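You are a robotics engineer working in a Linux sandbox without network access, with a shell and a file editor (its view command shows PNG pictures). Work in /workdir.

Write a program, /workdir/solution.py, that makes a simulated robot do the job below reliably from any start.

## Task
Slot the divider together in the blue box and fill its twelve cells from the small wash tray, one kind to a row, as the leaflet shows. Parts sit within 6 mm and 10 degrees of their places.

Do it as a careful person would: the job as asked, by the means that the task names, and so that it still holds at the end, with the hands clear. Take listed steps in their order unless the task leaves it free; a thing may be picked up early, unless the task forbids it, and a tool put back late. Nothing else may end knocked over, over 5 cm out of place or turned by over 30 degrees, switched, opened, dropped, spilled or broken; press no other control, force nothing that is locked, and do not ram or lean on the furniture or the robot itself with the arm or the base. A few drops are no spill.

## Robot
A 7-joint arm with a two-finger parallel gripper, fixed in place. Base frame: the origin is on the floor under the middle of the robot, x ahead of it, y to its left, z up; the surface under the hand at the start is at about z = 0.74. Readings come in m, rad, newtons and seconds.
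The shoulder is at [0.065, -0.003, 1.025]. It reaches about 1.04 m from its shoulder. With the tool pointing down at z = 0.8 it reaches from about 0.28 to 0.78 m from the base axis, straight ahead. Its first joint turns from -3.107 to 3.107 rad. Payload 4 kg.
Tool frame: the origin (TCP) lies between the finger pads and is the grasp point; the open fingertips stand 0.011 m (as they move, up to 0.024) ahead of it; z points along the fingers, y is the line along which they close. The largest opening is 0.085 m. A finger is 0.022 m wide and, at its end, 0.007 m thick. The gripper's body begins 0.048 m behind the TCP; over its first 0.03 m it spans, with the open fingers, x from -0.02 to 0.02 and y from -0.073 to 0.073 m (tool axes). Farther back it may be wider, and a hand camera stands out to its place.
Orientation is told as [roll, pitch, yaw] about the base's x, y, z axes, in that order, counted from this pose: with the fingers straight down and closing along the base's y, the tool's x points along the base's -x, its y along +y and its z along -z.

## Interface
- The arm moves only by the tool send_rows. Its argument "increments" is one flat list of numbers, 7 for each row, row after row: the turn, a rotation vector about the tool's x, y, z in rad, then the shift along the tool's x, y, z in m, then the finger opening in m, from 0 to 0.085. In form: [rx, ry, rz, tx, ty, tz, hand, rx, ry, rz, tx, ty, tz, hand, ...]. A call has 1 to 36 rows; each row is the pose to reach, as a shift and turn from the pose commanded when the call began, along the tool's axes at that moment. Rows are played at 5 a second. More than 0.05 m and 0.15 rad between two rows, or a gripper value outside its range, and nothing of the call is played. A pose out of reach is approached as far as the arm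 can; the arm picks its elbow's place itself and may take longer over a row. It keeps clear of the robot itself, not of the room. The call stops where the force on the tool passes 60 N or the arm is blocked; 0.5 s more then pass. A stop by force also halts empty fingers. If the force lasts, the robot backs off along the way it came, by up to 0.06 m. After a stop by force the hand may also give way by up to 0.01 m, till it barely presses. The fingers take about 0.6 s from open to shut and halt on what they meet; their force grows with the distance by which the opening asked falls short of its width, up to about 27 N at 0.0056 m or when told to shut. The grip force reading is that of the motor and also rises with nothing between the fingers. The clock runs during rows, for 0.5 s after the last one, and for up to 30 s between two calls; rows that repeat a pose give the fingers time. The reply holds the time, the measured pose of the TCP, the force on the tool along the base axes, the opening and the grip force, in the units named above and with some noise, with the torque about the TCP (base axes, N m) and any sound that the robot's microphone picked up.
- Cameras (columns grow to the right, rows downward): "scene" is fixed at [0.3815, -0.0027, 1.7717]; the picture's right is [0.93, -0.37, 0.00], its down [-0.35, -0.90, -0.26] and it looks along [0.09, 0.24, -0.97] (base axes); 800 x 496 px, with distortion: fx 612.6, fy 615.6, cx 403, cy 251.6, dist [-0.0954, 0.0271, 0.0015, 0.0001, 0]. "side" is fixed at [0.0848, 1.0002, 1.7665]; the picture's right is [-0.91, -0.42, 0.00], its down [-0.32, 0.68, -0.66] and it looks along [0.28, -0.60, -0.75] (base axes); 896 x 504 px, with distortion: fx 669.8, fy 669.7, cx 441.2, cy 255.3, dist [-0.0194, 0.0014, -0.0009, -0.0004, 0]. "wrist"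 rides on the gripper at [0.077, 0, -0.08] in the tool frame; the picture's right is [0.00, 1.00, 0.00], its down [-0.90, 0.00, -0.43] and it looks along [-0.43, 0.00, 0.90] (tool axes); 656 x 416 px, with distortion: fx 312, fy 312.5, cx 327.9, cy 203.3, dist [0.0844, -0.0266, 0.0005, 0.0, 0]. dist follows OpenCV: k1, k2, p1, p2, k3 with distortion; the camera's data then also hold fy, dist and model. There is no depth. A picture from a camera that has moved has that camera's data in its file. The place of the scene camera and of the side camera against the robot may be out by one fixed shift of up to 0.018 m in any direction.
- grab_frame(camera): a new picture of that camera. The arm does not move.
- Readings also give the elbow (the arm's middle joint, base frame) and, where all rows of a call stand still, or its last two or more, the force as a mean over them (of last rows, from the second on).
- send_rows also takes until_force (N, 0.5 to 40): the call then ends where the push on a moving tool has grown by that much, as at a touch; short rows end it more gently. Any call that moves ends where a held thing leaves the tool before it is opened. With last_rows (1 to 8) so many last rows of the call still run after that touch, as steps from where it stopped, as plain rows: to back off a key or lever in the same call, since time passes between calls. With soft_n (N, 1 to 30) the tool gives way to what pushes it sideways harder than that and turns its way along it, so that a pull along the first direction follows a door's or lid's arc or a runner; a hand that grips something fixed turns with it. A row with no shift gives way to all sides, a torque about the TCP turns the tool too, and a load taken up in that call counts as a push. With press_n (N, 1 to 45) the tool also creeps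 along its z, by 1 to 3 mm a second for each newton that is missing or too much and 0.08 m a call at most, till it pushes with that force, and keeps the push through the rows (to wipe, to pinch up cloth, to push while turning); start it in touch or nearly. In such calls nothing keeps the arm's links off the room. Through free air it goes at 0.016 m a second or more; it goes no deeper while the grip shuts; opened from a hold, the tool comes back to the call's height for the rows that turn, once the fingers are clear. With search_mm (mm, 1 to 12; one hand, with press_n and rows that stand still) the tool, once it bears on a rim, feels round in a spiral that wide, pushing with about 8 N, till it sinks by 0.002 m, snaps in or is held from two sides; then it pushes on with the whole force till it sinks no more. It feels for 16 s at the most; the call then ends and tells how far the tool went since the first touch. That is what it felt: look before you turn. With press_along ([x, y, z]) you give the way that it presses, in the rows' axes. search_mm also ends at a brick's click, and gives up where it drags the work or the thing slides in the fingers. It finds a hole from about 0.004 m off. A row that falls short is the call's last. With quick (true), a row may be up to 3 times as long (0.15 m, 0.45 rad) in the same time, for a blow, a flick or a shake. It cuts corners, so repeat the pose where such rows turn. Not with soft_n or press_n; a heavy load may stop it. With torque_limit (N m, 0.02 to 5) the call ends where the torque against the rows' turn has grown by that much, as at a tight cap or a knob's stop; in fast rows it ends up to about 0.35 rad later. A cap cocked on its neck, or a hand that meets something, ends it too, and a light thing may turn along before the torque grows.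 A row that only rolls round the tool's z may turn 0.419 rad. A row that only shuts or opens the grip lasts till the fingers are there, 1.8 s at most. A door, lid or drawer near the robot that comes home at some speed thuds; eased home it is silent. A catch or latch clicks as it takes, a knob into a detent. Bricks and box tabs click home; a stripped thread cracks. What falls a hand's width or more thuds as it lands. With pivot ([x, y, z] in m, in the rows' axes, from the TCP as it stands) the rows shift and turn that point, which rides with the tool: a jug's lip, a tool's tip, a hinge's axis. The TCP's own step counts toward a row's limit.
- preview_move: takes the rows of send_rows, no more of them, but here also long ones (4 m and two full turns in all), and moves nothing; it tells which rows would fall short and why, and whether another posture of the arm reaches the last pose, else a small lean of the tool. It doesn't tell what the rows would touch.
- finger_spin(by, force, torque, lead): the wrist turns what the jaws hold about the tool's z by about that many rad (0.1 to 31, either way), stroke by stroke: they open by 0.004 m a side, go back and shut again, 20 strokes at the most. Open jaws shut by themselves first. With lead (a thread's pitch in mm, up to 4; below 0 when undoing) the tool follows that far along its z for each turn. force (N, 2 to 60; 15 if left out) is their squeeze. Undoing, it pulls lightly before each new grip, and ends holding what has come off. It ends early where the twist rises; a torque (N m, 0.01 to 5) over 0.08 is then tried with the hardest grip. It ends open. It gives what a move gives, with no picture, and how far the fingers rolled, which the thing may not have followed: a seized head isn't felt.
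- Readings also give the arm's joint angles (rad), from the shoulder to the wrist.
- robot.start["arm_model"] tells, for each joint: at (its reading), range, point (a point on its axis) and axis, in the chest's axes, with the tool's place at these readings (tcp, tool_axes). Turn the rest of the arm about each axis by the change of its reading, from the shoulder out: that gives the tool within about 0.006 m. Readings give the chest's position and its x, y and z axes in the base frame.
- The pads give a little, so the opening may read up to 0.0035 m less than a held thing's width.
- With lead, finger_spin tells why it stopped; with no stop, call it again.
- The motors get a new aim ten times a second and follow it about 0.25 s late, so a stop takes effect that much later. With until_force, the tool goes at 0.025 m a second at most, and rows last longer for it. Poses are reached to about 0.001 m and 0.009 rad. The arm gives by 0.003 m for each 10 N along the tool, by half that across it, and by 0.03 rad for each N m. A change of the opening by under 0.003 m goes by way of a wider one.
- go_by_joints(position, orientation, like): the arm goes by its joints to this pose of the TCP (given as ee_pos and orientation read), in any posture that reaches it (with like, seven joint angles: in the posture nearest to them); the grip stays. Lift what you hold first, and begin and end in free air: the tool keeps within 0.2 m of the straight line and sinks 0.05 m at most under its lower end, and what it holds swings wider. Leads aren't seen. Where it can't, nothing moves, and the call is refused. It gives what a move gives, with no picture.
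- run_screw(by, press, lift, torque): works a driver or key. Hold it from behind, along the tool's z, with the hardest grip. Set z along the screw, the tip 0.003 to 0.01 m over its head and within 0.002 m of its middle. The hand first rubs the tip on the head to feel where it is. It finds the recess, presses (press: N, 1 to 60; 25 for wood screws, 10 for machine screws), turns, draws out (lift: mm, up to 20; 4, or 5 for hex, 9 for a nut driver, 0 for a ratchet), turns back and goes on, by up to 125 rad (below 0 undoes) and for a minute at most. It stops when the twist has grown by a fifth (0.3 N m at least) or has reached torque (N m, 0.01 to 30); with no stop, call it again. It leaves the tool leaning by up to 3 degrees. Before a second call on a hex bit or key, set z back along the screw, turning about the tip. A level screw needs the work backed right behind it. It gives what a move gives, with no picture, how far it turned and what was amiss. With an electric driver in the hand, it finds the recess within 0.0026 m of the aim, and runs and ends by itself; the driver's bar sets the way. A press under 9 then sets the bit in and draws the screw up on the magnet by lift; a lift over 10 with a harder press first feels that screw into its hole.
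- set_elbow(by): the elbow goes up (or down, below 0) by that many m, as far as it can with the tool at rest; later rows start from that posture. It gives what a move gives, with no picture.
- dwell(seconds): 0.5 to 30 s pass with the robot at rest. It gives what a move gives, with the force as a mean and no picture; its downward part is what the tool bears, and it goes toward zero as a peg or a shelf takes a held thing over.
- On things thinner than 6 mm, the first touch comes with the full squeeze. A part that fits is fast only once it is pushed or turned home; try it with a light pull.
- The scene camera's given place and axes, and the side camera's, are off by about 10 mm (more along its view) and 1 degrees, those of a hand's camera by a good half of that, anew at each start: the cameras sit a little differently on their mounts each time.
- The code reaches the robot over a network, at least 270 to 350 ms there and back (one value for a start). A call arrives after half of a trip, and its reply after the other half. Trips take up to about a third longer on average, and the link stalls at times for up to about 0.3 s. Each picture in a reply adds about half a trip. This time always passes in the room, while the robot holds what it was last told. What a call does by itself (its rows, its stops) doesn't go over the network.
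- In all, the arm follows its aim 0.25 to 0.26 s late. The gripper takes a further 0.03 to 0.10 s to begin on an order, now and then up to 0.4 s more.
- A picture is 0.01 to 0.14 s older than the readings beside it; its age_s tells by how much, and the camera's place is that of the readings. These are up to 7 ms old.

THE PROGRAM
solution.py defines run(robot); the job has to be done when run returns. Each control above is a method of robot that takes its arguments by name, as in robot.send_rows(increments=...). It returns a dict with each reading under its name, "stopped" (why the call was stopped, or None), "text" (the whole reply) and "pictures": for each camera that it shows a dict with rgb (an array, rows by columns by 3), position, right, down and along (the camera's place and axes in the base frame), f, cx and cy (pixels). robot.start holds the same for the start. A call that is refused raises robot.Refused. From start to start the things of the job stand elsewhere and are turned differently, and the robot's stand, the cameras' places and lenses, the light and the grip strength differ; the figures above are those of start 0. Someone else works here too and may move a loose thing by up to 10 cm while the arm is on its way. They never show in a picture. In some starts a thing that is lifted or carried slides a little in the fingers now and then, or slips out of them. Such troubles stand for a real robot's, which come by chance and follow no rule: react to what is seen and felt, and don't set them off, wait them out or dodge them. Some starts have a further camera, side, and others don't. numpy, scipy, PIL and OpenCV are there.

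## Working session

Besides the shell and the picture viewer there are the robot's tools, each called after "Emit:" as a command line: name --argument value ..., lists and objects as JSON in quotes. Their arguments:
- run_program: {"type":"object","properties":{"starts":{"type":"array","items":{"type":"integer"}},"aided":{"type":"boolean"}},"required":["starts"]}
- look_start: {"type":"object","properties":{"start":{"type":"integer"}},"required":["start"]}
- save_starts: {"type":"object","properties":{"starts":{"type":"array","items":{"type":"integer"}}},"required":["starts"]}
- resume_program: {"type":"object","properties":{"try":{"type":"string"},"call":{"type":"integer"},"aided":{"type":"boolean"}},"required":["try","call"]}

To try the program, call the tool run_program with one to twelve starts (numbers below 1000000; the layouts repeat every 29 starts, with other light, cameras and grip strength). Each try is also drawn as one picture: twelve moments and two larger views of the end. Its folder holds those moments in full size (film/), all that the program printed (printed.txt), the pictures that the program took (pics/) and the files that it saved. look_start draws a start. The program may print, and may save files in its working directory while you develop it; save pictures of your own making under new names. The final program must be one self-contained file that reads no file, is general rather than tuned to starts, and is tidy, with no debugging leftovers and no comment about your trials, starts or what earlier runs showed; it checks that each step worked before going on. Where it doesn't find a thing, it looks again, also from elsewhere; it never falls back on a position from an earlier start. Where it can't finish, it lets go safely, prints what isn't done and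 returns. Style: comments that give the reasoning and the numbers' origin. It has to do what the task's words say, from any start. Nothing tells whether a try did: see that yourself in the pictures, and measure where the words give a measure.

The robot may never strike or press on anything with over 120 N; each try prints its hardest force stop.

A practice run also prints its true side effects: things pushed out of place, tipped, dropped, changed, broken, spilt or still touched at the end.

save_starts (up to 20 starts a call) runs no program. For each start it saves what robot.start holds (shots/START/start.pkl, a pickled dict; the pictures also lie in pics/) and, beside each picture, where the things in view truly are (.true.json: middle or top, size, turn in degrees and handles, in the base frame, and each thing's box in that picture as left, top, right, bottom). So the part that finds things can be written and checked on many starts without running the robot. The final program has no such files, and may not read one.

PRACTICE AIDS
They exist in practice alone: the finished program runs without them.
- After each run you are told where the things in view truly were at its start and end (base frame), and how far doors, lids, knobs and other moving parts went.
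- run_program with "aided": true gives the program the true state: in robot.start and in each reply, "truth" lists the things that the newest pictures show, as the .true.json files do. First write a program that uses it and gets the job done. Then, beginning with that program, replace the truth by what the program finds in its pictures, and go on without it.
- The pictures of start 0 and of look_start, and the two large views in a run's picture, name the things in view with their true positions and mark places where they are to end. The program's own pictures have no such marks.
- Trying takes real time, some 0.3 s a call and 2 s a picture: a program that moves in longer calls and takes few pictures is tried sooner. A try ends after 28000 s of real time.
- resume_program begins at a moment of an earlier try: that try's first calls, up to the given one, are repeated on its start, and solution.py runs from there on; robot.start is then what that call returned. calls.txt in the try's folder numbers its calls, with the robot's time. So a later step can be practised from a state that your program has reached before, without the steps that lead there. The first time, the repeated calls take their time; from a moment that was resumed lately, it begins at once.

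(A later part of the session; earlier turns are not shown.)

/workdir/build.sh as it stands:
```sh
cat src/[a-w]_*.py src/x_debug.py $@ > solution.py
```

```bash
cd /workdir && cat src/e_things.py src/f_find.py
```

```text
TINTS = {"blue": (-0.5, -0.5, 1.0), "brass": (0.8, 0.2, -1.0), "red": (1.0, -1.0, 0.0),
         "green": (-1.0, 1.0, 0.0), "white": (1.0, -0.5, 0.0)}


def tint(view, colour):
    if colour not in view.tints:
        view.tints[colour] = view.rgb.astype(np.float32) @ np.array(TINTS[colour], np.float32)
    return view.tints[colour]


def prism(radius, low, high, sides=24):
    angles = (np.arange(sides) + 0.5) * 2 * np.pi / sides
    return np.array([[radius * np.cos(a), radius * np.sin(a), z] for z in (low, high) for a in angles])


def block(half_x, half_y, low, high):
    return np.array(list(itertools.product((-half_x, half_x), (-half_y, half_y), (low, high))))


HEX_RADIUS = 0.0173
PROFILES = {
    "hose tail": [(0.012, 0.001, 0.014, "brass"), (HEX_RADIUS, 0.014, 0.024, "brass"), (0.008, 0.024, 0.060, "brass")],
    "red nipple": [(0.012, 0.001, 0.014, "brass"), (HEX_RADIUS, 0.014, 0.024, "brass"), (0.0095, 0.024, 0.04, "brass"), (0.0115, 0.04, 0.058, "red")],
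    "green coupling": [(0.012, 0.001, 0.014, "brass"), (HEX_RADIUS, 0.014, 0.024, "brass"), (0.0105, 0.024, 0.049, "brass"), (0.0107, 0.052, 0.055, "green")]}
STRIP_HALF = {"long strip": 0.0815, "short strip": 0.0605}
STRIP_HEIGHT, STRIP_THICK = 0.038, 0.003
SHAPES = {kind: [(prism(r, low, high, 6 if r == HEX_RADIUS else 24), colour) for r, low, high, colour in profile]
          for kind, profile in PROFILES.items()}
SHAPES.update({kind: [(np.vstack([block(half, STRIP_THICK / 2, 0.002, STRIP_HEIGHT - 0.002),
                                  block(half - 0.002, STRIP_THICK / 2, 0, STRIP_HEIGHT)]), "brass")]
               for kind, half in STRIP_HALF.items()})
SHAPES["box"] = [(block(*BOX_HALF, 0.002, BOX_HEIGHT), "blue")]
BOARD_HALF, BOARD_HEIGHT = 0.21, 0.297
BORDERS = {"bench": ([(0, 0.5, 0), (0, 0, 0), (-1.2, 0, 0)], "green"),
           "board": ([(BOARD_HALF, 0, 0.2), (BOARD_HALF, 0, 0), (-BOARD_HALF, 0, 0), (-BOARD_HALF, 0, 0.2)], "white")}


class Thing:
    def __init__(self, kind, p, R):
        self.kind, self.p, self.R = kind, np.array(p, float), R

    def at(self, local):
        return np.asarray(local) @ self.R.T + self.p

    def local(self, points):
        return (points - self.p) @ self.R

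    def moved(self, x):
        middle = self.middle
        return Thing(self.kind, middle + x[:3] + turn(x[3:6]) @ (self.p - middle), turn(x[3:6]) @ self.R)

    def carried(self, p, R):
        return Thing(self.kind, p + R @ self.p, R @ self.R)

    def seen_from(self, p, R):
        return Thing(self.kind, (self.p - p) @ R, R.T @ self.R)

    def corners(self):
        return self.at(np.vstack([corners for corners, _ in SHAPES[self.kind]]))

    def points(self):
        corners = self.corners()
        if self.kind in STRIP_HALF:
            return np.linspace(corners[:4], corners[4:8], 25).reshape(-1, 3)
        return corners

    def solids(self):
        if self.kind in PROFILES:
            return [Solid(self.at([0, 0, (low + high) / 2]), self.R, [r, r, (high - low) / 2], True)
                    for r, low, high, _ in PROFILES[self.kind]]
        if self.kind in STRIP_HALF:
            half = [STRIP_HALF[self.kind], STRIP_THICK / 2, STRIP_HEIGHT / 2]
            return [Solid(self.at([0, 0, half[2]]), self.R, half)]
        if self.kind == "board":
            return [Solid(self.at([0, 0.03, 0.1]), self.R, [BOARD_HALF, 0.03, BOARD_HEIGHT - 0.1])]
        (x, y), z, wall = BOX_HALF, BOX_HEIGHT / 2, 0.0015
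        return ([Solid(self.at([side * (x - wall), 0, z]), self.R, [wall, y, z]) for side in (-1, 1)]
                + [Solid(self.at([0, side * (y - wall), z]), self.R, [x, wall, z]) for side in (-1, 1)])

    @property
    def middle(self):
        return self.at([0, 0, 0.022])

    @property
    def yaw(self):
        return np.arctan2(self.R[1, 0], self.R[0, 0])

    @property
    def lean(self):
        return np.arccos(np.clip(self.R[2, 2], -1, 1))


def hull_sides(pixels):
    order = cv2.convexHull(pixels.astype(np.float32), returnPoints=False)[:, 0]
    side = np.roll(pixels[order], -1, axis=0) - pixels[order]
    return order, np.linalg.norm(side, axis=1), unit(np.c_[side[:, 1], -side[:, 0]] + 1e-12)


def screened(view, points, solids):
    sight = points + np.arange(0.002, 0.06, 0.002)[:, None, None] * unit(view.p - points)
    hidden = np.zeros(len(points), bool)
    for solid in near_to(solids, sight.reshape(-1, 3), 0):
        hidden |= (solid.distance(sight) < 0).any(0)
    return hidden


def border(view, thing):
    corners, colour = BORDERS[thing.kind]
    sides = np.linspace(corners[:-1], corners[1:], 121)
    points, onward = sides[:-1].reshape(-1, 3), sides[1:].reshape(-1, 3)
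    pixels = view.project(thing.at(points))
    along = unit(view.project(thing.at(onward)) - pixels + 1e-9)
    return points, pixels, np.c_[along[:, 1], -along[:, 0]], colour


def outline(view, thing, fine=True):
    if thing.kind in BORDERS:
        yield border(view, thing)
        return
    pieces = []
    for corners, colour in SHAPES[thing.kind]:
        pixels = view.project(thing.at(corners))
        order, length, normal = hull_sides(pixels)
        depth = np.linalg.norm(thing.at(corners.mean(0)) - view.p)
        pieces.append((corners[order], pixels[order], length, normal, colour, depth))
    for piece in pieces:
        corners, _, length, normal, colour, depth = piece
        run = np.r_[0, np.cumsum(length)]
        where = np.interp(np.arange(0, run[-1], max(2.5, run[-1] / 300)), run, np.arange(len(run)))
        side, share = where.astype(int), (where % 1)[:, None]
        points = corners[side] * (1 - share) + np.roll(corners, -1, axis=0)[side] * share
        pixels = view.project(thing.at(points))
        free = points[:, 2] > (BOX_HEIGHT - 1e-4 if fine and thing.kind == "box" else -1)
        for other in pieces:
            if other is not piece and (colour == "brass" or other[5] < depth):
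                free &= np.einsum("nkc,kc->nk", pixels[:, None] - other[1], other[3]).max(1) > 1.5
        if view.screens:
            free &= ~screened(view, thing.at(points), view.screens)
        if free.any():
            yield points[free], pixels[free], normal[side][free], colour


def match_outline(view, thing, reach):
    matches = []
    for points, pixels, normal, colour in outline(view, thing, fine=reach < 8):
        found, edge = find_edges(view, tint(view, colour), pixels, normal, reach)
        matches.append(np.c_[points, edge, normal][found])
    return np.vstack(matches) if matches else np.zeros((0, 7))


def misses(view, thing, match):
    return np.sum((view.project(thing.at(match[:, :3])) - match[:, 3:5]) * match[:, 5:], 1)


def refine(thing, views, freedom, reaches=(8, 4, 3)):
    """freedom: rows of one-sigma moves"""
    x = np.zeros(len(freedom))
    for reach in reaches:
        matches = [match_outline(view, thing.moved(x @ freedom), reach) for view in views]
        scale = reach / 6

        def residuals(x):
            trial = thing.moved(x @ freedom)
            miss = np.concatenate([misses(v, trial, m) for v, m in zip(views, matches)])
            return np.r_[scale * np.sign(miss) * np.sqrt(np.log1p((miss / scale) ** 2)), 0.5 * x]
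        x = least_squares(residuals, x, ftol=1e-4, max_nfev=15).x
    return thing.moved(x @ freedom)


def agreement(thing, views):
    good = sum(np.sum(abs(misses(v, thing, match_outline(v, thing, 3))) < 1.2) for v in views)
    seen = sum(np.sum(sample(v.clear, pixels) > 0.99) for v in views for _, pixels, _, _ in outline(v, thing))
    return good / max(seen, 20)


def freedom(shift, rise, yaw, lean=0.0):
    spread = np.array([shift, shift, rise, lean, lean, yaw])
    return np.diag(spread)[spread > 0]


def calibrate(box, views):
    x = np.zeros(9)
    free = freedom(0.01, 0, 0.01)
    for reach in (20, 10, 4, 3):
        matches = [match_outline(v.correct(x[3:] * 0.01), box.moved(x[:3] @ free), reach) for v in views]

        def residuals(x):
            trial = box.moved(x[:3] @ free)
            return np.concatenate([misses(v.correct(x[3:] * 0.01), trial, m) for v, m in zip(views, matches)])
        x = least_squares(residuals, x, loss="cauchy", f_scale=reach / 8, ftol=1e-5).x
    return box.moved(x[:3] @ free), x[3:] * 0.01


CELL = 0.002
MAP_LENGTH = 1.3
BOARD_LEAN = 28 * DEG


def plan_grid(bench, height=0.0, step=CELL):
    x, y = np.meshgrid(np.arange(-MAP_LENGTH, 0, step), np.arange(0, 0.55, step))
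    return bench.at(np.dstack([x, y, np.full(x.shape, height)]))


def sightings(views, points, mask, boards=()):
    values = []
    for view in views:
        pixels = view.project(points)
        seen = sample(view.clear, pixels) > 0.99
        for board in boards:
            eye, local = board.local(view.p), board.local(points)
            behind = local[..., 1] * eye[1] < 0
            through = eye + (local - eye) * (eye[1] / np.where(behind, eye[1] - local[..., 1], 1))[..., None]
            seen &= ~(behind & (abs(through[..., 0]) < BOARD_HALF + 0.005) & (through[..., 2] < BOARD_HEIGHT))
        values.append(np.ma.array(sample(getattr(view, mask), pixels), mask=~seen))
    return np.ma.stack(values)


def respond(plan, pattern, angles):
    turned = (ndimage.rotate(pattern, -angle / DEG, reshape=False, order=1) for angle in angles)
    return np.array([cv2.filter2D(plan.astype(np.float32), -1, t, borderType=cv2.BORDER_CONSTANT) for t in turned])


def find_boards(bench, views):
    grid = plan_grid(bench, step=0.005)
    white, bare = (sightings(views, grid, mask).mean(0).filled(0) for mask in ("white", "bench"))
    pattern = np.zeros((121, 121), np.float32)
    pattern[54:66, 12:109] = -1
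    pattern[60:66, 18:103] = 1
    angles = np.arange(-30, 31, 3) * DEG
    scores = respond(white - bare, pattern / abs(pattern).sum(), angles)
    scores[:, :55] = 0
    boards = []
    while scores.max() > 0.4:
        k, row, col = np.unravel_index(scores.argmax(), scores.shape)
        board = Thing("board", grid[row, col], about_z(bench.yaw + angles[k]) @ turn([-BOARD_LEAN, 0, 0]))
        boards.append(refine(board, views, freedom(0.01, 0, 0.05), (16, 8, 4)))
        scores[:, :, max(col - 80, 0):col + 80] = 0
    return boards


def silhouette(view, things, margin=0):
    mask = np.zeros((view.height, view.width), np.uint8)
    for thing in things:
        for corners, _ in SHAPES[thing.kind]:
            fill_hull(mask, view.project(thing.at(corners)), 1)
    return cv2.dilate(mask, np.ones((2 * margin + 1,) * 2)).astype(np.float32)


def explain(views, things):
    for view in views:
        view.open = view.clear * (1 - silhouette(view, things, 1) * view.part)
        view.news = view.open * view.part


def overlap(thing, views):
    total = area = 0.0
    for view in views:
        pieces = sorted(SHAPES[thing.kind], key=lambda s: -np.linalg.norm(thing.at(s[0].mean(0)) - view.p))
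        hulls = [view.project(thing.at(corners)) for corners, _ in pieces]
        low, high = (np.clip(f(np.vstack(hulls), 0) + k, 0, [view.width, view.height]).astype(int)
                     for f, k in ((np.min, -1), (np.max, 2)))
        if (high - low).min() < 2:
            continue
        window = np.s_[low[1]:high[1], low[0]:high[0]]
        label = np.zeros((high - low)[::-1], np.uint8)
        for k, hull in enumerate(hulls):
            fill_hull(label, hull - low, k + 1)
        weight = view.open[window] * (1000 * np.linalg.norm(thing.p - view.p) / view.focal[0]) ** 2
        for k, (_, colour) in enumerate(pieces):
            vote = view.part[window] + getattr(view, colour)[window] - (0.6 if thing.kind in STRIP_HALF else 1.1)
            total += np.sum((weight * vote)[label == k + 1])
        area += np.sum(weight[label > 0])
    return total, total / max(area, 500)


def climb(thing, views, steps):
    best = overlap(thing, views)[0]
    for scale in (1, 1, 0.5, 0.25):
        for step in np.vstack([steps, -steps]) * scale:
            for _ in range(8):
                trial = thing.moved(np.r_[thing.R @ step[:3], thing.R @ step[3:]])
                score = overlap(trial, views)[0]
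                if score <= best:
                    break
                thing, best = trial, score
    return thing


def hex_contrast(part, view, spins):
    corners = np.array([prism(HEX_RADIUS, 0.014, 0.024, 6) @ about_z(-spin) for spin in spins])
    along = corners[:, [1, 2, 3, 4, 5, 0, 7, 8, 9, 10, 11, 6]] - corners
    points = np.hstack([corners + share * along for share in np.linspace(0.1, 0.9, 6)])
    along = np.tile(along, (1, 6, 1))
    sight = part.local(view.p) - points
    seen = (np.sum(np.cross(along, UP) * sight, 2) > 0) | (sight[..., 2] * (points[..., 2] - 0.019) > 0)
    others = view.screens + [solid for solid in part.solids() if solid.half[0] < HEX_RADIUS]
    pixels = view.project(part.at(points))
    seen &= sample(view.clear, pixels) > 0.99
    if seen.sum(1).min() < 4:
        return np.zeros(len(spins))
    seen[seen] = ~screened(view, part.at(points[seen]), others)
    across = 0.7 * unit(view.project(part.at(points + 0.05 * along)) - pixels)[..., ::-1] * [1, -1]
    image = cv2.GaussianBlur(view.rgb.astype(np.float32), (0, 0), 0.6)
    scores = []
    for shift in itertools.product(np.arange(-2, 2.1, 0.5), repeat=2):
        step = np.linalg.norm(sample(image, pixels + shift + across) - sample(image, pixels + shift - across), axis=2)
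        scores.append(np.sum(np.sqrt(step) * seen, 1) / np.maximum(seen.sum(1), 4))
    return np.max(scores, 0) * seen.mean()


def turn_to_hex(part, views, span=30):
    spins = np.linspace(-span, span, 31) * DEG
    scores = ndimage.gaussian_filter1d(sum(hex_contrast(part, view, spins) for view in views), 0.8)
    return Thing(part.kind, part.p, part.R @ about_z(spins[np.argmax(scores - 1e-6 * abs(spins))]))


def sharpen(part, views, free, reaches=(6, 3)):
    part = refine(part, views, free, reaches)
    if part.kind in STRIP_HALF:
        return part
    return turn_to_hex(refine(turn_to_hex(part, views), views, free, (3,)), views, 10)


def facing(views, point):
    return [v for v in views if sample(v.clear, v.project(point)[None])[0] > 0.99]


def standing_guesses(bench, views, boards, box):
    grid = plan_grid(bench)
    seen = np.ma.concatenate([sightings(views, grid + z * UP, "part", boards) for z in (0.038, 0.046)])
    plan = seen.mean(0).filled(0) * (abs(box.local(grid)[..., :2]) > BOX_HALF).any(2)
    for board in boards:
        local = board.local(grid + 0.042 * UP)
        plan[(abs(local[..., 0]) < BOARD_HALF) & (local[..., 1] > -0.01)] = 0

    line = np.zeros((61, 61))
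    line[[26, 30, 34], 2:-2] = np.c_[[-0.5, 1, -0.5]] / 57
    angles = np.arange(0, 180, 1.5) * DEG
    scores = respond(plan, line, angles)
    best, which = scores.max(0), scores.argmax(0)
    strips = []
    while best.max() > 0.45:
        peak = np.unravel_index(best.argmax(), best.shape)
        foot, R = grid[peak] + 0.012 * UP, about_z(bench.yaw + angles[which[peak]])
        strips.append([Thing(kind, foot, R) for kind in STRIP_HALF])
        off = abs((grid - foot) @ R)
        best[(off < [0.11, 0.02, 1]).all(2)] = 0
        plan[(off < [0.11, 0.004, 1]).all(2)] *= 0.5

    best = ndimage.gaussian_filter(plan, 4) - 0.5 * ndimage.gaussian_filter(plan, 8)
    peaks = (best > 0.28) & (best == ndimage.maximum_filter(best, 15))
    feet = grid[peaks][np.argsort(-best[peaks])]
    return [[Thing(kind, foot, np.eye(3)) for kind in PROFILES] for foot in feet] + strips


def fit_standing(guesses, views):
    if guesses[0].kind in STRIP_HALF:
        steps = np.diag([0.008, 0.002, 0, 0, 0, 0])[:2]
        fits = [refine(climb(guess, views, steps), views, freedom(0.003, 0, 0.2), (5, 3)) for guess in guesses]
        return max(fits, key=lambda fit: agreement(fit, views) + 0.06 * (fit.kind == "long strip"))
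    steps = np.diag([0.008, 0.008, 0, 0, 0, 0])[:2]
    part = max((climb(guess, views, steps) for guess in guesses), key=lambda fit: overlap(fit, views)[0])
    part = sharpen(part, views, freedom(0.003, 0.002, 0.1), (4, 3))
    for level in (BENCH_Z, BENCH_Z + 0.006):
        if abs(part.p[2] - level) < 0.003:
            part.p[2] = level
    return part


def any_way_up(kinds, middle):
    guesses = []
    for kind in kinds:
        leans = (0, 45, 90) if kind in STRIP_HALF else (10, 55, 97, 135, 170)
        for lean, yaw in itertools.product(leans, range(0, 360, 20)):
            R = about_z(yaw * DEG) @ turn([lean * DEG, 0, 0])
            guesses.append(Thing(kind, middle - 0.022 * R[:, 2], R))
    return guesses


def fallen_guesses(bench, views, boards, kinds):
    grid = np.concatenate([plan_grid(bench, z, 0.005)[:, :, None] for z in np.arange(0.003, 0.08, 0.011)], 2)
    part, news = (sightings(views, grid, mask, boards) for mask in ("part", "news"))
    evidence = (part.mean(0).filled(0) ** 4) * news.mean(0).filled(0) * (part.count(0) >= 2)
    for board in boards:
        local = board.local(grid)
        evidence[(abs(local[..., 0]) < BOARD_HALF) & (local[..., 1] > -0.012)] = 0
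    best = ndimage.gaussian_filter(evidence, (2, 2, 0.5), mode="nearest")
    for _ in range(6):
        if best.max() < 0.2:
            return
        middle = grid[np.unravel_index(best.argmax(), best.shape)]
        yield any_way_up(kinds, middle)
        best[np.linalg.norm((grid - middle)[..., :2], axis=3) < 0.035] = 0


def notch_contrast(strip, views):
    long = strip.kind == "long strip"
    notches = np.array([[x, 0, z + 0.021 * long] for x in ((-0.042, 0, 0.042) if long else (-0.021, 0.021))
                        for z in np.arange(0.003, 0.015, 0.002)])
    total = 0.0
    for view in views:
        pixels = view.project(strip.at(notches + np.array([-0.007, 0, 0.007])[:, None, None] * [1, 0, 0]))
        left, notch, right = sample(view.rgb, pixels).astype(float)
        unlike = np.minimum(np.linalg.norm(notch - left, axis=1), np.linalg.norm(notch - right, axis=1))
        total += np.sum(unlike * sample(view.clear, pixels).min(0))
    return total


def by_notches(strip, views):
    flipped = Thing(strip.kind, strip.at(STRIP_HEIGHT * UP), strip.R @ np.diag([1, -1, -1]))
    return max(strip, flipped, key=lambda either: notch_contrast(either, views))


def on_bench(part):
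    if part.kind in STRIP_HALF and part.corners()[:, 2].max() < BENCH_Z + 0.007:
        x, y = unit(part.R[:, 0] * [1, 1, 0]), np.sign(part.R[2, 1]) * UP
        return Thing(part.kind, [*part.p[:2], BENCH_Z + STRIP_THICK / 2], np.c_[x, y, np.cross(x, y)])
    return Thing(part.kind, part.p + max(BENCH_Z - part.corners()[:, 2].min(), 0) * UP, part.R)


def fit_fallen(guesses, views):
    fits = []
    for kind in {guess.kind for guess in guesses}:
        steps = np.diag([0.016, 0.006, 0.006, 0.3, 0.12, 0.12] if kind in STRIP_HALF else [0.006] * 3 + [0.25, 0.25, 0])
        ranked = sorted((g for g in guesses if g.kind == kind), key=lambda g: -overlap(g, views)[0])
        fits += [climb(guess, views, steps[steps.any(1)]) for guess in ranked[:4]]
    fits.sort(key=lambda fit: -overlap(fit, views)[0])
    fits = [sharpen(fit, views, freedom(0.003, 0.003, 0.1, 0.1), (6, 4, 3)) for fit in fits[:4]]
    return max(fits, key=lambda fit: agreement(fit, views) * max(overlap(fit, views)[0], 1))


def find_parts(bench, views, boards, box, known, wanted):
    explain(views, known)
    parts = []

    def take(guesses, fit, least):
        near = facing(views, guesses[0].at([0, 0, 0.025]))
        if near:
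            part = fit(guesses, near)
            part.dbg = (agreement(part, near), overlap(part, near)[1])  #DBG
            if fit is fit_fallen or .35 < part.dbg[0] < .6: say('      try', fit.__name__, part.kind, part.p, part.lean / DEG, np.array(part.dbg))  #DBG
            if agreement(part, near) > least and overlap(part, near)[1] > 0.15:
                parts.append(part)
                explain(views, known + parts)

    for guesses in standing_guesses(bench, views, boards, box):
        take(guesses, fit_standing, 0.56)
    missing = [kind for kind in wanted if sum(part.kind == kind for part in parts) < wanted[kind]]
    if missing:
        explain(views, known + parts)
        for guesses in fallen_guesses(bench, views, boards, missing):
            take(guesses, fit_fallen, 0.4)
    return parts
```

```bash
cd /workdir && cat src/g_plan.py src/x_debug.py src/x_exp.py; cat dev.py mont.py; sh build.sh; python -c "import solution"
```

```text
CARRY_Z = BENCH_Z + 0.082
BOX_FLOOR = 0.006
COLUMNS = (-0.063, -0.021, 0.021, 0.063)
PLACES = ([("long strip", 0, y, 0) for y in (0.021, -0.021)]
          + [("short strip", x, 0, 90) for x in (0, -0.042, 0.042)]
          + [(kind, x, y, 0) for kind, y in zip(PROFILES, (0.042, 0, -0.042)) for x in COLUMNS])
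WIDTH = {"long strip": 0.003, "short strip": 0.003, "hose tail": 0.016, "red nipple": 0.023, "green coupling": 0.022}


def seat(box, place):
    kind, x, y, angle = place
    return Thing(kind, box.at([x, y, BOX_FLOOR]), box.R @ about_z(angle * DEG))


def symmetry(kind):
    return np.pi if kind in STRIP_HALF else np.pi / 3


def turned_copies(thing, step):
    return [Thing(thing.kind, thing.p, about_z(angle) @ thing.R) for angle in np.arange(0, 6.28, step)]


def hand_for(held, goal):
    R = goal.R @ held.R.T
    return goal.p - R @ held.p, R


def lift_for(thing):
    return max(CARRY_Z - thing.corners()[:, 2].min(), 0.04)


def top_grips(part):
    strip = part.kind in STRIP_HALF
    if not strip:
        pitches, lowest = (0, 12, -12, 24, -24, 33, 41, 48), 0.043
    elif part.lean < 25 * DEG:
        pitches, lowest = (0, 10, -10, 20, -20, 28, -28), 0.017
    else:
        pitches, lowest = range(-45, 46, 15), 0.026
    holds = []
    for pitch, azimuth in np.array(list(itertools.product(pitches, range(0, 360, 180 if strip else 15)))) * DEG:
        R = tool_axes(azimuth) @ turn([0, pitch, 0])
        sin, cos = abs(np.sin(pitch)), np.cos(pitch)
        pad = [-0.007 * np.sin(pitch), 0, tip_ahead(WIDTH[part.kind]) - 0.004]
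        height = lowest + 0.004 * cos + (0.011 - 0.007 * sin) * sin
        holds.append(Thing(part.kind, np.zeros(3), np.eye(3)).seen_from(height * UP - R @ pad, R))
    return holds


def grip_at(kind, tip, y, z, width):
    return Thing(kind, np.zeros(3), np.eye(3)).seen_from(tip - tip_ahead(width) * z, np.c_[np.cross(y, z), y, z])


def upper_side(part):
    return np.arctan2(part.R[2, 1], part.R[2, 0])


def lying_grips(part, pitches, by_foot=False):
    height = part.at(0.046 * UP)[2] - part.corners()[:, 2].min()
    holds = []
    for pitch, roll, side in itertools.product(np.array(pitches) * DEG, np.array([0, 18, -18]) * DEG, (1, -1)):
        sin, cos, outward = np.sin(pitch), np.cos(pitch), heading(upper_side(part) + roll)
        if by_foot:
            tip = (0.012 - 0.011 * sin) * UP - 0.006 * sin * outward
        else:
            depth = np.clip(height - 0.0025 - 0.024 * abs(roll), 0.005, 0.009)
            tip = (0.046 - 0.011 * sin * np.clip(3 * cos, -1, 1)) * UP + (0.011 * abs(cos) - depth) * outward
        holds.append(grip_at(part.kind, tip, side * np.cross(UP, outward), -cos * UP - sin * outward, 0.02))
    return holds


def end_grips(part):
    length = PROFILES[part.kind][-1][2]
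    holds = []
    for roll, side in itertools.product(np.arange(-45, 46, 15) * DEG, (1, -1)):
        z = -heading(upper_side(part) + roll)
        holds.append(grip_at(part.kind, length / 2 * UP + 0.005 * (1 - abs(roll)) * z, side * UP, z, length))
    return holds


def flat_grips(part):
    face = np.array([0, np.sign(part.R[2, 1]), 0])
    holds = []
    for pitch, along, side in itertools.product(np.array([0, 15, -15, 30, -30]) * DEG, (0, 0.025, -0.025), (1, -1)):
        tip = [along, 0, STRIP_HEIGHT / 2] + (0.011 * abs(np.sin(pitch)) - 0.0005) * face
        holds.append(grip_at(part.kind, tip, side * UP, [np.sin(pitch), 0, 0] - np.cos(pitch) * face, STRIP_HEIGHT))
    return holds


def grip_width(held):
    if abs(held.R[1, 2]) > 0.7:
        return np.ptp(held.local(held.corners())[:, 2])
    by_foot = held.kind in PROFILES and held.local(0.02 * UP)[2] < 0.014
    return 0.024 if by_foot else WIDTH[held.kind]


def backed_off(pose, distance):
    p, R = pose
    return p + distance * unit(UP - R[2, 1] * R[:, 1] - R[2, 1] ** 2 * R[:, 2]), R


class Patch:
    def __init__(self, bench, mask, height):
        self.bench, self.height, self.p, self.size = bench, height, bench.p, np.inf
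        self.apart = ndimage.distance_transform_edt(~mask) * CELL

    def distance(self, points):
        local = self.bench.local(points) + [MAP_LENGTH, 0, 0]
        cell = np.clip(np.round(local[..., :2] / CELL), 0, np.array(self.apart.shape[::-1]) - 1).astype(int)
        beyond = np.linalg.norm(local[..., :2] - cell * CELL, axis=-1) - CELL
        return np.hypot(np.maximum(self.apart[cell[..., 1], cell[..., 0]], beyond),
                        np.maximum(local[..., 2] - self.height, 0))


class Clutter:
    def __init__(self, bench, views, things):
        self.grid = plan_grid(bench)
        known = np.zeros(self.grid.shape[:2], np.uint8)
        for thing in things:
            fill_hull(known, (bench.local(thing.corners())[:, :2] + [MAP_LENGTH, 0]) / CELL, 1)

        def covered(height):
            bare = sightings(views, self.grid + height * UP, "bench").max(0)
            mask = ndimage.binary_closing(bare.filled(1) < 0.5, np.ones((4, 4)))
            mask = ndimage.binary_fill_holes(mask) & (cv2.dilate(known, np.ones((3, 3))) == 0)
            return ndimage.binary_fill_holes(ndimage.binary_opening(mask, np.ones((5, 5)))), np.ma.getmaskarray(bare)

        (low, unseen), (high, _) = covered(0.001), covered(0.024)
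        self.bulk = Patch(bench, low | high, 0.032)
        self.rims = Patch(bench, high & ~ndimage.binary_erosion(high, iterations=3), 0.03)
        self.room = ndimage.distance_transform_edt(np.pad(~(low | unseen), 1))[1:-1, 1:-1] * CELL


class Planner:
    def __init__(self, bench, solids, clutter=None):
        self.bench, self.solids, self.clutter = bench, solids, clutter
        self.everything = solids + ([clutter.bulk] if clutter else [])
        self.known = {}

    def strain(self, pose, opening, lift):
        key = (opening, *np.round(pose[0], 4), *np.round(pose[1].ravel(), 3))
            self.known[key] = self.weigh(pose, opening, lift)

    def weigh(self, pose, opening, lift):
        above = backed_off(pose, lift)
        if not (reachable(*pose) and reachable(*above) and reachable(*raised(pose, lift))):
            return np.inf
        body = min(body_gap(self.everything, *pose), body_gap(self.solids, *above))
        fingers = finger_gap(self.solids, *pose, opening) if body > 0.004 else 0
        if fingers < 0.001 or finger_gap(self.solids[1:], *pose, max(opening - 0.009, 0.0)) <= 0:
            return np.inf
        q, span = posture(*above)
        return (0.04 / body + 0.004 / fingers + 0.2 * q[6] ** 2 + 0.2 * q[4] ** 2 + 2 * ramp(span, 0.69, 0.73)
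                + 3 * (1 + pose[1][2, 2]) + 4 * abs(pose[1][2, 1])
                + 3 * (finger_gap([self.clutter.bulk], *pose, opening) < 0.002))

    def best_goal(self, held, goals, extra=0):
        opening = grip_width(held) + 0.008
        costs = np.add([self.strain(hand_for(held, goal), opening, lift_for(goal)) for goal in goals], extra)
        return (costs.min(), goals[costs.argmin()]) if goals else (np.inf, None)

    def picks(self, part, holds):
        options = []
        for held in holds:
            for margin, penalty in ((0.02, 0), (0.009, 1.5)):
                opening = grip_width(held) + margin
                cost = self.strain(hand_for(held, part), opening, lift_for(part)) + penalty
                if cost < np.inf:
                    options.append((cost, held, opening))
                    break
        return sorted(options, key=lambda option: option[0])

    def ease(self, part, holds):
        return min([cost for cost, _, _ in self.picks(part, holds)] + [np.inf])

    def transfer(self, part, holds, goals, extra=0):
        best = (np.inf, None)
        for cost, held, opening in self.picks(part, holds):
            if cost + 1.5 > best[0]:
                break
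            more, goal = self.best_goal(held, goals, extra)
            if cost + more < best[0]:
                best = (cost + more, (held, opening, goal))
        return best[1]

    def free_spots(self, count=6):
        grid = self.clutter.grid[::4, ::4]
        room = self.clutter.room[::4, ::4].copy()
        for solid in self.solids[1:]:
            room = np.minimum(room, solid.distance(grid + 0.02 * UP))
        room[abs(np.linalg.norm((grid - SHOULDER)[..., :2], axis=2) - 0.53) > 0.2] = 0
        spots = []
        while len(spots) < count and room.max() > 0.03:
            spots.append(grid[np.unravel_index(room.argmax(), room.shape)])
            room[np.linalg.norm(grid - spots[-1], axis=2) < 0.06] = 0
        return spots

    def ledges(self, strip):
        y, z = np.sign(strip.R[2, 1]) * UP, -self.bench.R[:, 1]
        beds = [Thing(strip.kind, self.bench.at([x, STRIP_HEIGHT - 0.015, STRIP_THICK / 2]), np.c_[np.cross(y, z), y, z])
                for x in np.arange(-STRIP_HALF[strip.kind] - 0.01, -1.2, -0.015)]
        return [bed for bed in beds if gap_to(self.everything[1:], bed.points() + 0.017 * UP) > 0.004]

    def way_out(self, part):
        solids, points = self.solids[1:], part.points()
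        top = part.at(0.019 * UP) + UP * (STRIP_THICK / 2 if part.kind in STRIP_HALF else 0.016)
        around = np.vstack([points, part.at(0.04 * UP) + prism(0.03, 0, 0)])
        now, outward = gap_to(solids, points), np.arctan2(top[1], top[0])
        options = []
        for angle, length in itertools.product(np.arange(0, 360, 15) * DEG, (0.025, 0.045)):
            shift = length * heading(angle)
            if min(gap_to(solids, points + share * shift) for share in (0.1, 0.2, 0.4, 0.6, 0.8)) > min(now, 0.002) - 0.001:
                options.append((gap_to(solids, points + shift) + gap_to(solids, around + shift), angle, shift))
        for _, _, shift in sorted(options, key=lambda option: -option[0])[:6]:
            for lean, swing in itertools.product((0, 15, 30, 45), sorted(range(-120, 121, 30), key=abs)):
                R = turn(lean * DEG * heading(outward - np.pi / 2)) @ tool_axes(outward + np.pi + swing * DEG)
                p = top - R @ [-0.011 * np.clip(5 * R[2, 0], -1, 1), 0, tip_ahead(0)]
                if max(self.strain((p + share * shift, R), 0.0, 0.08) for share in (0, 0.5, 1)) < np.inf:
                    return (p, R), shift
        return None

    def viewpoint(self, target, distance, direction, yaw, opening, held=None):
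        outward = unit((target - SHOULDER) * [1, 1, 0])
        options = itertools.product((0, 10, 20, 30, 40, 50), range(-180, 180, 15), (0, 0.05, 0.1))
        for lean, swing, back in sorted(options, key=lambda o: o[0] / 10 + abs(o[1]) / 20 + o[2] * 50):
            aim = unit(direction + np.tan(lean * DEG) * outward)
            pose = eye_pose(target, distance + back, aim, yaw + swing * DEG)
            if (reachable(*pose) and pose[0][2] > CARRY_Z + 0.025 and body_gap(self.solids, *pose) > 0.03
                    and self.clearance(pose, opening, held) > 0.015):
                return pose
        raise Trouble("no place to look from")

    def clearance(self, pose, opening, held):
        if not reachable(*pose, slack=0.3):
            return -1.0
        gaps = [body_gap(self.solids, *pose), finger_gap(self.solids, *pose, opening)]
        if held:
            gaps.append(2 * gap_to(self.solids, held.carried(*pose).points()))
        return min(gaps)

    def route(self, start, end, opening, held):
        enough = min(0.02, *(self.clearance(pose, opening, held) - 0.001 for pose in (start, end)))
        direct = between(start, end)
        halfway = direct[len(direct) // 2]
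        asides = sorted(itertools.product((0, -0.08), (0, 0.08, -0.06, -0.14), (0, 0.04, 0.12)), key=np.linalg.norm)
        best = (0.003, None)
        for aside in np.array(asides) @ self.bench.R.T:
            for vias in ([halfway], [start, end]):
                stops = [start, *((p + aside, R) for p, R in vias if aside.any()), end]
                path = [pose for leg in zip(stops, stops[1:]) for pose in between(*leg)]
                gap = np.inf
                for pose in path:
                    gap = min(gap, self.clearance(pose, opening, held))
                    if gap < min(best[0], enough):
                        break
                if gap >= max(enough, 0):
                    return path
                if gap > best[0]:
                    best = (gap, path)
        if best[1] is None:
            raise Trouble("no clear way for the hand")
        return best[1]


import pickle, time, traceback
np.set_printoptions(precision=2, suppress=True, linewidth=220)
_log = []; _out = []
def say(*a):
    a = [round(float(x), 3) if isinstance(x, (float, np.floating)) else x for x in a]
    print(*a, file=_out[0] if _out else None, flush=True)
def _pack(t): return t and (t.kind, t.p.copy(), t.R.copy())
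def record(job, reply, tag):
    pic = dict(reply['pictures']['wrist'])
    _log.append(dict(pictures={'wrist': pic}, tag=tag or '', reading=job.arm.reply, fix=job.fix, bench=_pack(job.bench), box=_pack(job.box), held=_pack(job.held),
                     boards=[_pack(b) for b in job.boards], parts=[_pack(p) for p in job.parts], done=set(job.done)))
    say('   pic', len(_log) - 1, tag)
def against(job, p):
    T = job.arm.reply.get('truth')
    if not T: return ''
    c = p.at([0, 0, .023 if p.kind == 'box' else .019 if 'strip' in p.kind else PROFILES[p.kind][-1][2] / 2])
    t = min((t for t in T if p.kind.split()[0] in t['name']), key=lambda t: np.linalg.norm(t['centre'] - c), default=None)
    if t is None or np.linalg.norm(t['centre'] - c) > .03: return 'T?'
    return f"T{((c - t['centre']) * 1e3).round(1)} {wrap(p.yaw - t['yaw'] * DEG, np.pi / 3 if p.kind in PROFILES else np.pi) / DEG:.1f} tilt {t['tilt']}"
def final(job):
    T = job.arm.reply.get('truth')
    if not T: return
    N = {'long divider strip':'long strip','short divider strip':'short strip','brass hose tail':'hose tail','red capped nipple':'red nipple','green collared coupling':'green coupling'}
    b = [t for t in T if 'box' in t['name']][0]; y = job.box.yaw + wrap(b['yaw'] * DEG - job.box.yaw, np.pi)
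    box = Thing('box', [*b['centre'][:2], BENCH_Z], about_z(y)); E = []
    for t in T:
        if t['name'] in N:
            g = min((seat(box, p) for p in PLACES if p[0] == N[t['name']]), key=lambda g: np.linalg.norm(g.p[:2] - t['centre'][:2]))
            E.append([np.linalg.norm(g.p - [*t['centre'][:2], t['foot_top_z'][0]]) * 1e3, abs(wrap(g.yaw - t['yaw'] * DEG, symmetry(g.kind))) / DEG, t['tilt']])
    say('FINAL', len(E), 'worst mm/yaw/tilt', np.max(E, 0))
_run = run
def run(robot):
    _out[:] = [open('out.txt', 'w')]; _log.clear(); t0 = time.process_time()
    try: _run(robot)
    except Exception: say('CRASH', traceback.format_exc()); raise
    finally:
        say('cpu', time.process_time() - t0)
        pickle.dump(dict(log=_log, start=robot.start), open('log.pkl', 'wb'))
def _run(robot):
    job = Job(robot); job.begin(); arm = job.arm; rng = np.random.default_rng(1)
    global say
    S = say; say = lambda *a: None
    def e(pose): return np.r_[(arm.p - pose[0]) * 1e3, turn_vector(arm.R @ pose[1].T) * 1e3].round(1)
    for k in range(12):
        pose = (np.array([.47, .24, .87]) + rng.uniform(-1, 1, 3) * [.06, .06, 0], tool_axes(3.6 + rng.uniform(-1.3, 1.3)))
        arm.move(between(arm.aim, raised(pose, .08)), 0.0); S('--', k % 3, e(raised(pose, .08)))
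        opt = dict(until_force=4) if k % 3 != 2 else {}
        for h in (.045, .045, .045, .037, .029, .02, .01, 0):
            arm.play(between(arm.aim, raised(pose, h), .005), **opt); S(h, e(raised(pose, h)))
            if k % 3 == 1 and h == .045: arm.aim = (arm.p, arm.R)
import glob,pickle,sys,time,json
from mont import mont
_src=''.join(open(f).read() for f in sorted(glob.glob('/workdir/src/[a-w]_*.py'))+['/workdir/src/x_debug.py'])
open('/workdir/_all.py','w').write(_src)
exec(compile(_src,'/workdir/_all.py','exec'))
np.set_printoptions(precision=2,suppress=True,linewidth=200)
def load(d): return pickle.load(open(glob.glob(f'/workdir/runs/{d}/log.pkl')[0],'rb'))
def view_of(r,fix=None): return HandView(list(r['pictures'].values())[0],r.get('fix',np.zeros(6)) if fix is None else fix,r['reading']['gripper_width'])
def views(D,tag,fix=None): return [view_of(r,fix) for r in D['log'] if r['tag'].startswith(tag)]
def canvas(v,s=1): return cv2.resize(v.rgb[...,::-1],None,fx=s,fy=s,interpolation=cv2.INTER_CUBIC)
def dots(im,px,s=1,c=(0,0,255),r=0):
    for x,y in (np.reshape(px,(-1,2))+.5)*s-.5: cv2.circle(im,(int(round(x)),int(round(y))),r,c,-1)
    return im
NAMES={'blue divider box':'box','long divider strip':'long strip','short divider strip':'short strip','brass hose tail':'hose tail','red capped nipple':'red nipple','green collared coupling':'green coupling'}
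def from_truth(t): return Thing(NAMES[t['name']],[*t['centre'][:2],t['foot_top_z'][0]],about_z(t['yaw']*DEG))
def crop(v,things,s=3,half=60,centre=None,label=''):
    im=canvas(v,s)
    for t in things:
        for _,px,_,_ in outline(v,t): dots(im,px,s,(255,0,255),1 if s>2 else 0)
    if half:
        c=(v.project(things[0].at([0,0,.028]) if centre is None else centre)*s).astype(int)
        im=cv2.getRectSubPix(im,(int(2*half*s),)*2,(float(c[0]),float(c[1])))
    cv2.putText(im,label,(3,14),0,.45,(0,0,255),1); return im
def scene(d):
    S=pickle.load(open('/workdir/store.pkl','rb'))[d]; D=load(d)
    return D,views(D,'survey',S['fix']),Thing('bench',*S['bench']),[Thing('board',*b) for b in S['boards']],Thing('box',*S['box'])
def versus(p,T):
    c=p.at([0,0,.019 if 'strip' in p.kind else PROFILES[p.kind][-1][2]/2]); t=min(T,key=lambda t:np.linalg.norm(t['centre']-c))
    if np.linalg.norm(t['centre']-c)>.025: return None,f'{p.kind:15s} unlisted at {c.round(3)} lean {p.lean/DEG:.0f}'
    e=(c-t['centre'])*1e3; dy=wrap(p.yaw-t['yaw']*DEG,np.pi if 'strip' in p.kind else np.pi/3)/DEG
    return np.r_[e,dy,NAMES[t['name']]!=p.kind],f"{p.kind:15s} {'' if NAMES[t['name']]==p.kind else 'WRONG'} {e} yaw {dy:.1f} lean {p.lean/DEG:.0f}/{t['tilt']}"
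class FakeArm: pass
def job_at(D,k):
    r=D['log'][k]; j=Job.__new__(Job); T=lambda t: t and Thing(*t)
    j.bench,j.box,j.held,j.boards,j.parts,j.done,j.fix=T(r['bench']),T(r['box']),T(r['held']),[T(b) for b in r['boards']],[T(p) for p in r['parts']],set(r['done']),r['fix']
    j.arm=Arm.__new__(Arm); j.arm.note(r['reading']); j.arm.aim=(j.arm.p,j.arm.R); j.clutter=None
    S=[i for i in range(k+1) if D['log'][i]['tag'] in('survey','box')][-13:]
    j.V=[view_of(D['log'][i],j.fix) for i in S]
    if j.parts or j.done: j.clutter=Clutter(j.bench,j.V,j.things())
    return j
import sys,cv2,numpy as np
def mont(ims,out,cols=2,scale=1.0):
    ims=[cv2.imread(i) if isinstance(i,str) else i for i in ims]
    ims=[cv2.resize(i,None,fx=scale,fy=scale,interpolation=cv2.INTER_CUBIC if scale>1 else cv2.INTER_AREA) for i in ims]
    h=max(i.shape[0] for i in ims); w=max(i.shape[1] for i in ims); rows=-(-len(ims)//cols)
    M=np.zeros((rows*h,cols*w,3),np.uint8)
    for k,i in enumerate(ims): M[k//cols*h:k//cols*h+i.shape[0],k%cols*w:k%cols*w+i.shape[1]]=i if i.ndim==3 else i[...,None]
    cv2.imwrite(out,M)
if __name__=='__main__': mont(sys.argv[4:],sys.argv[1],int(sys.argv[2]),float(sys.argv[3]))
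```

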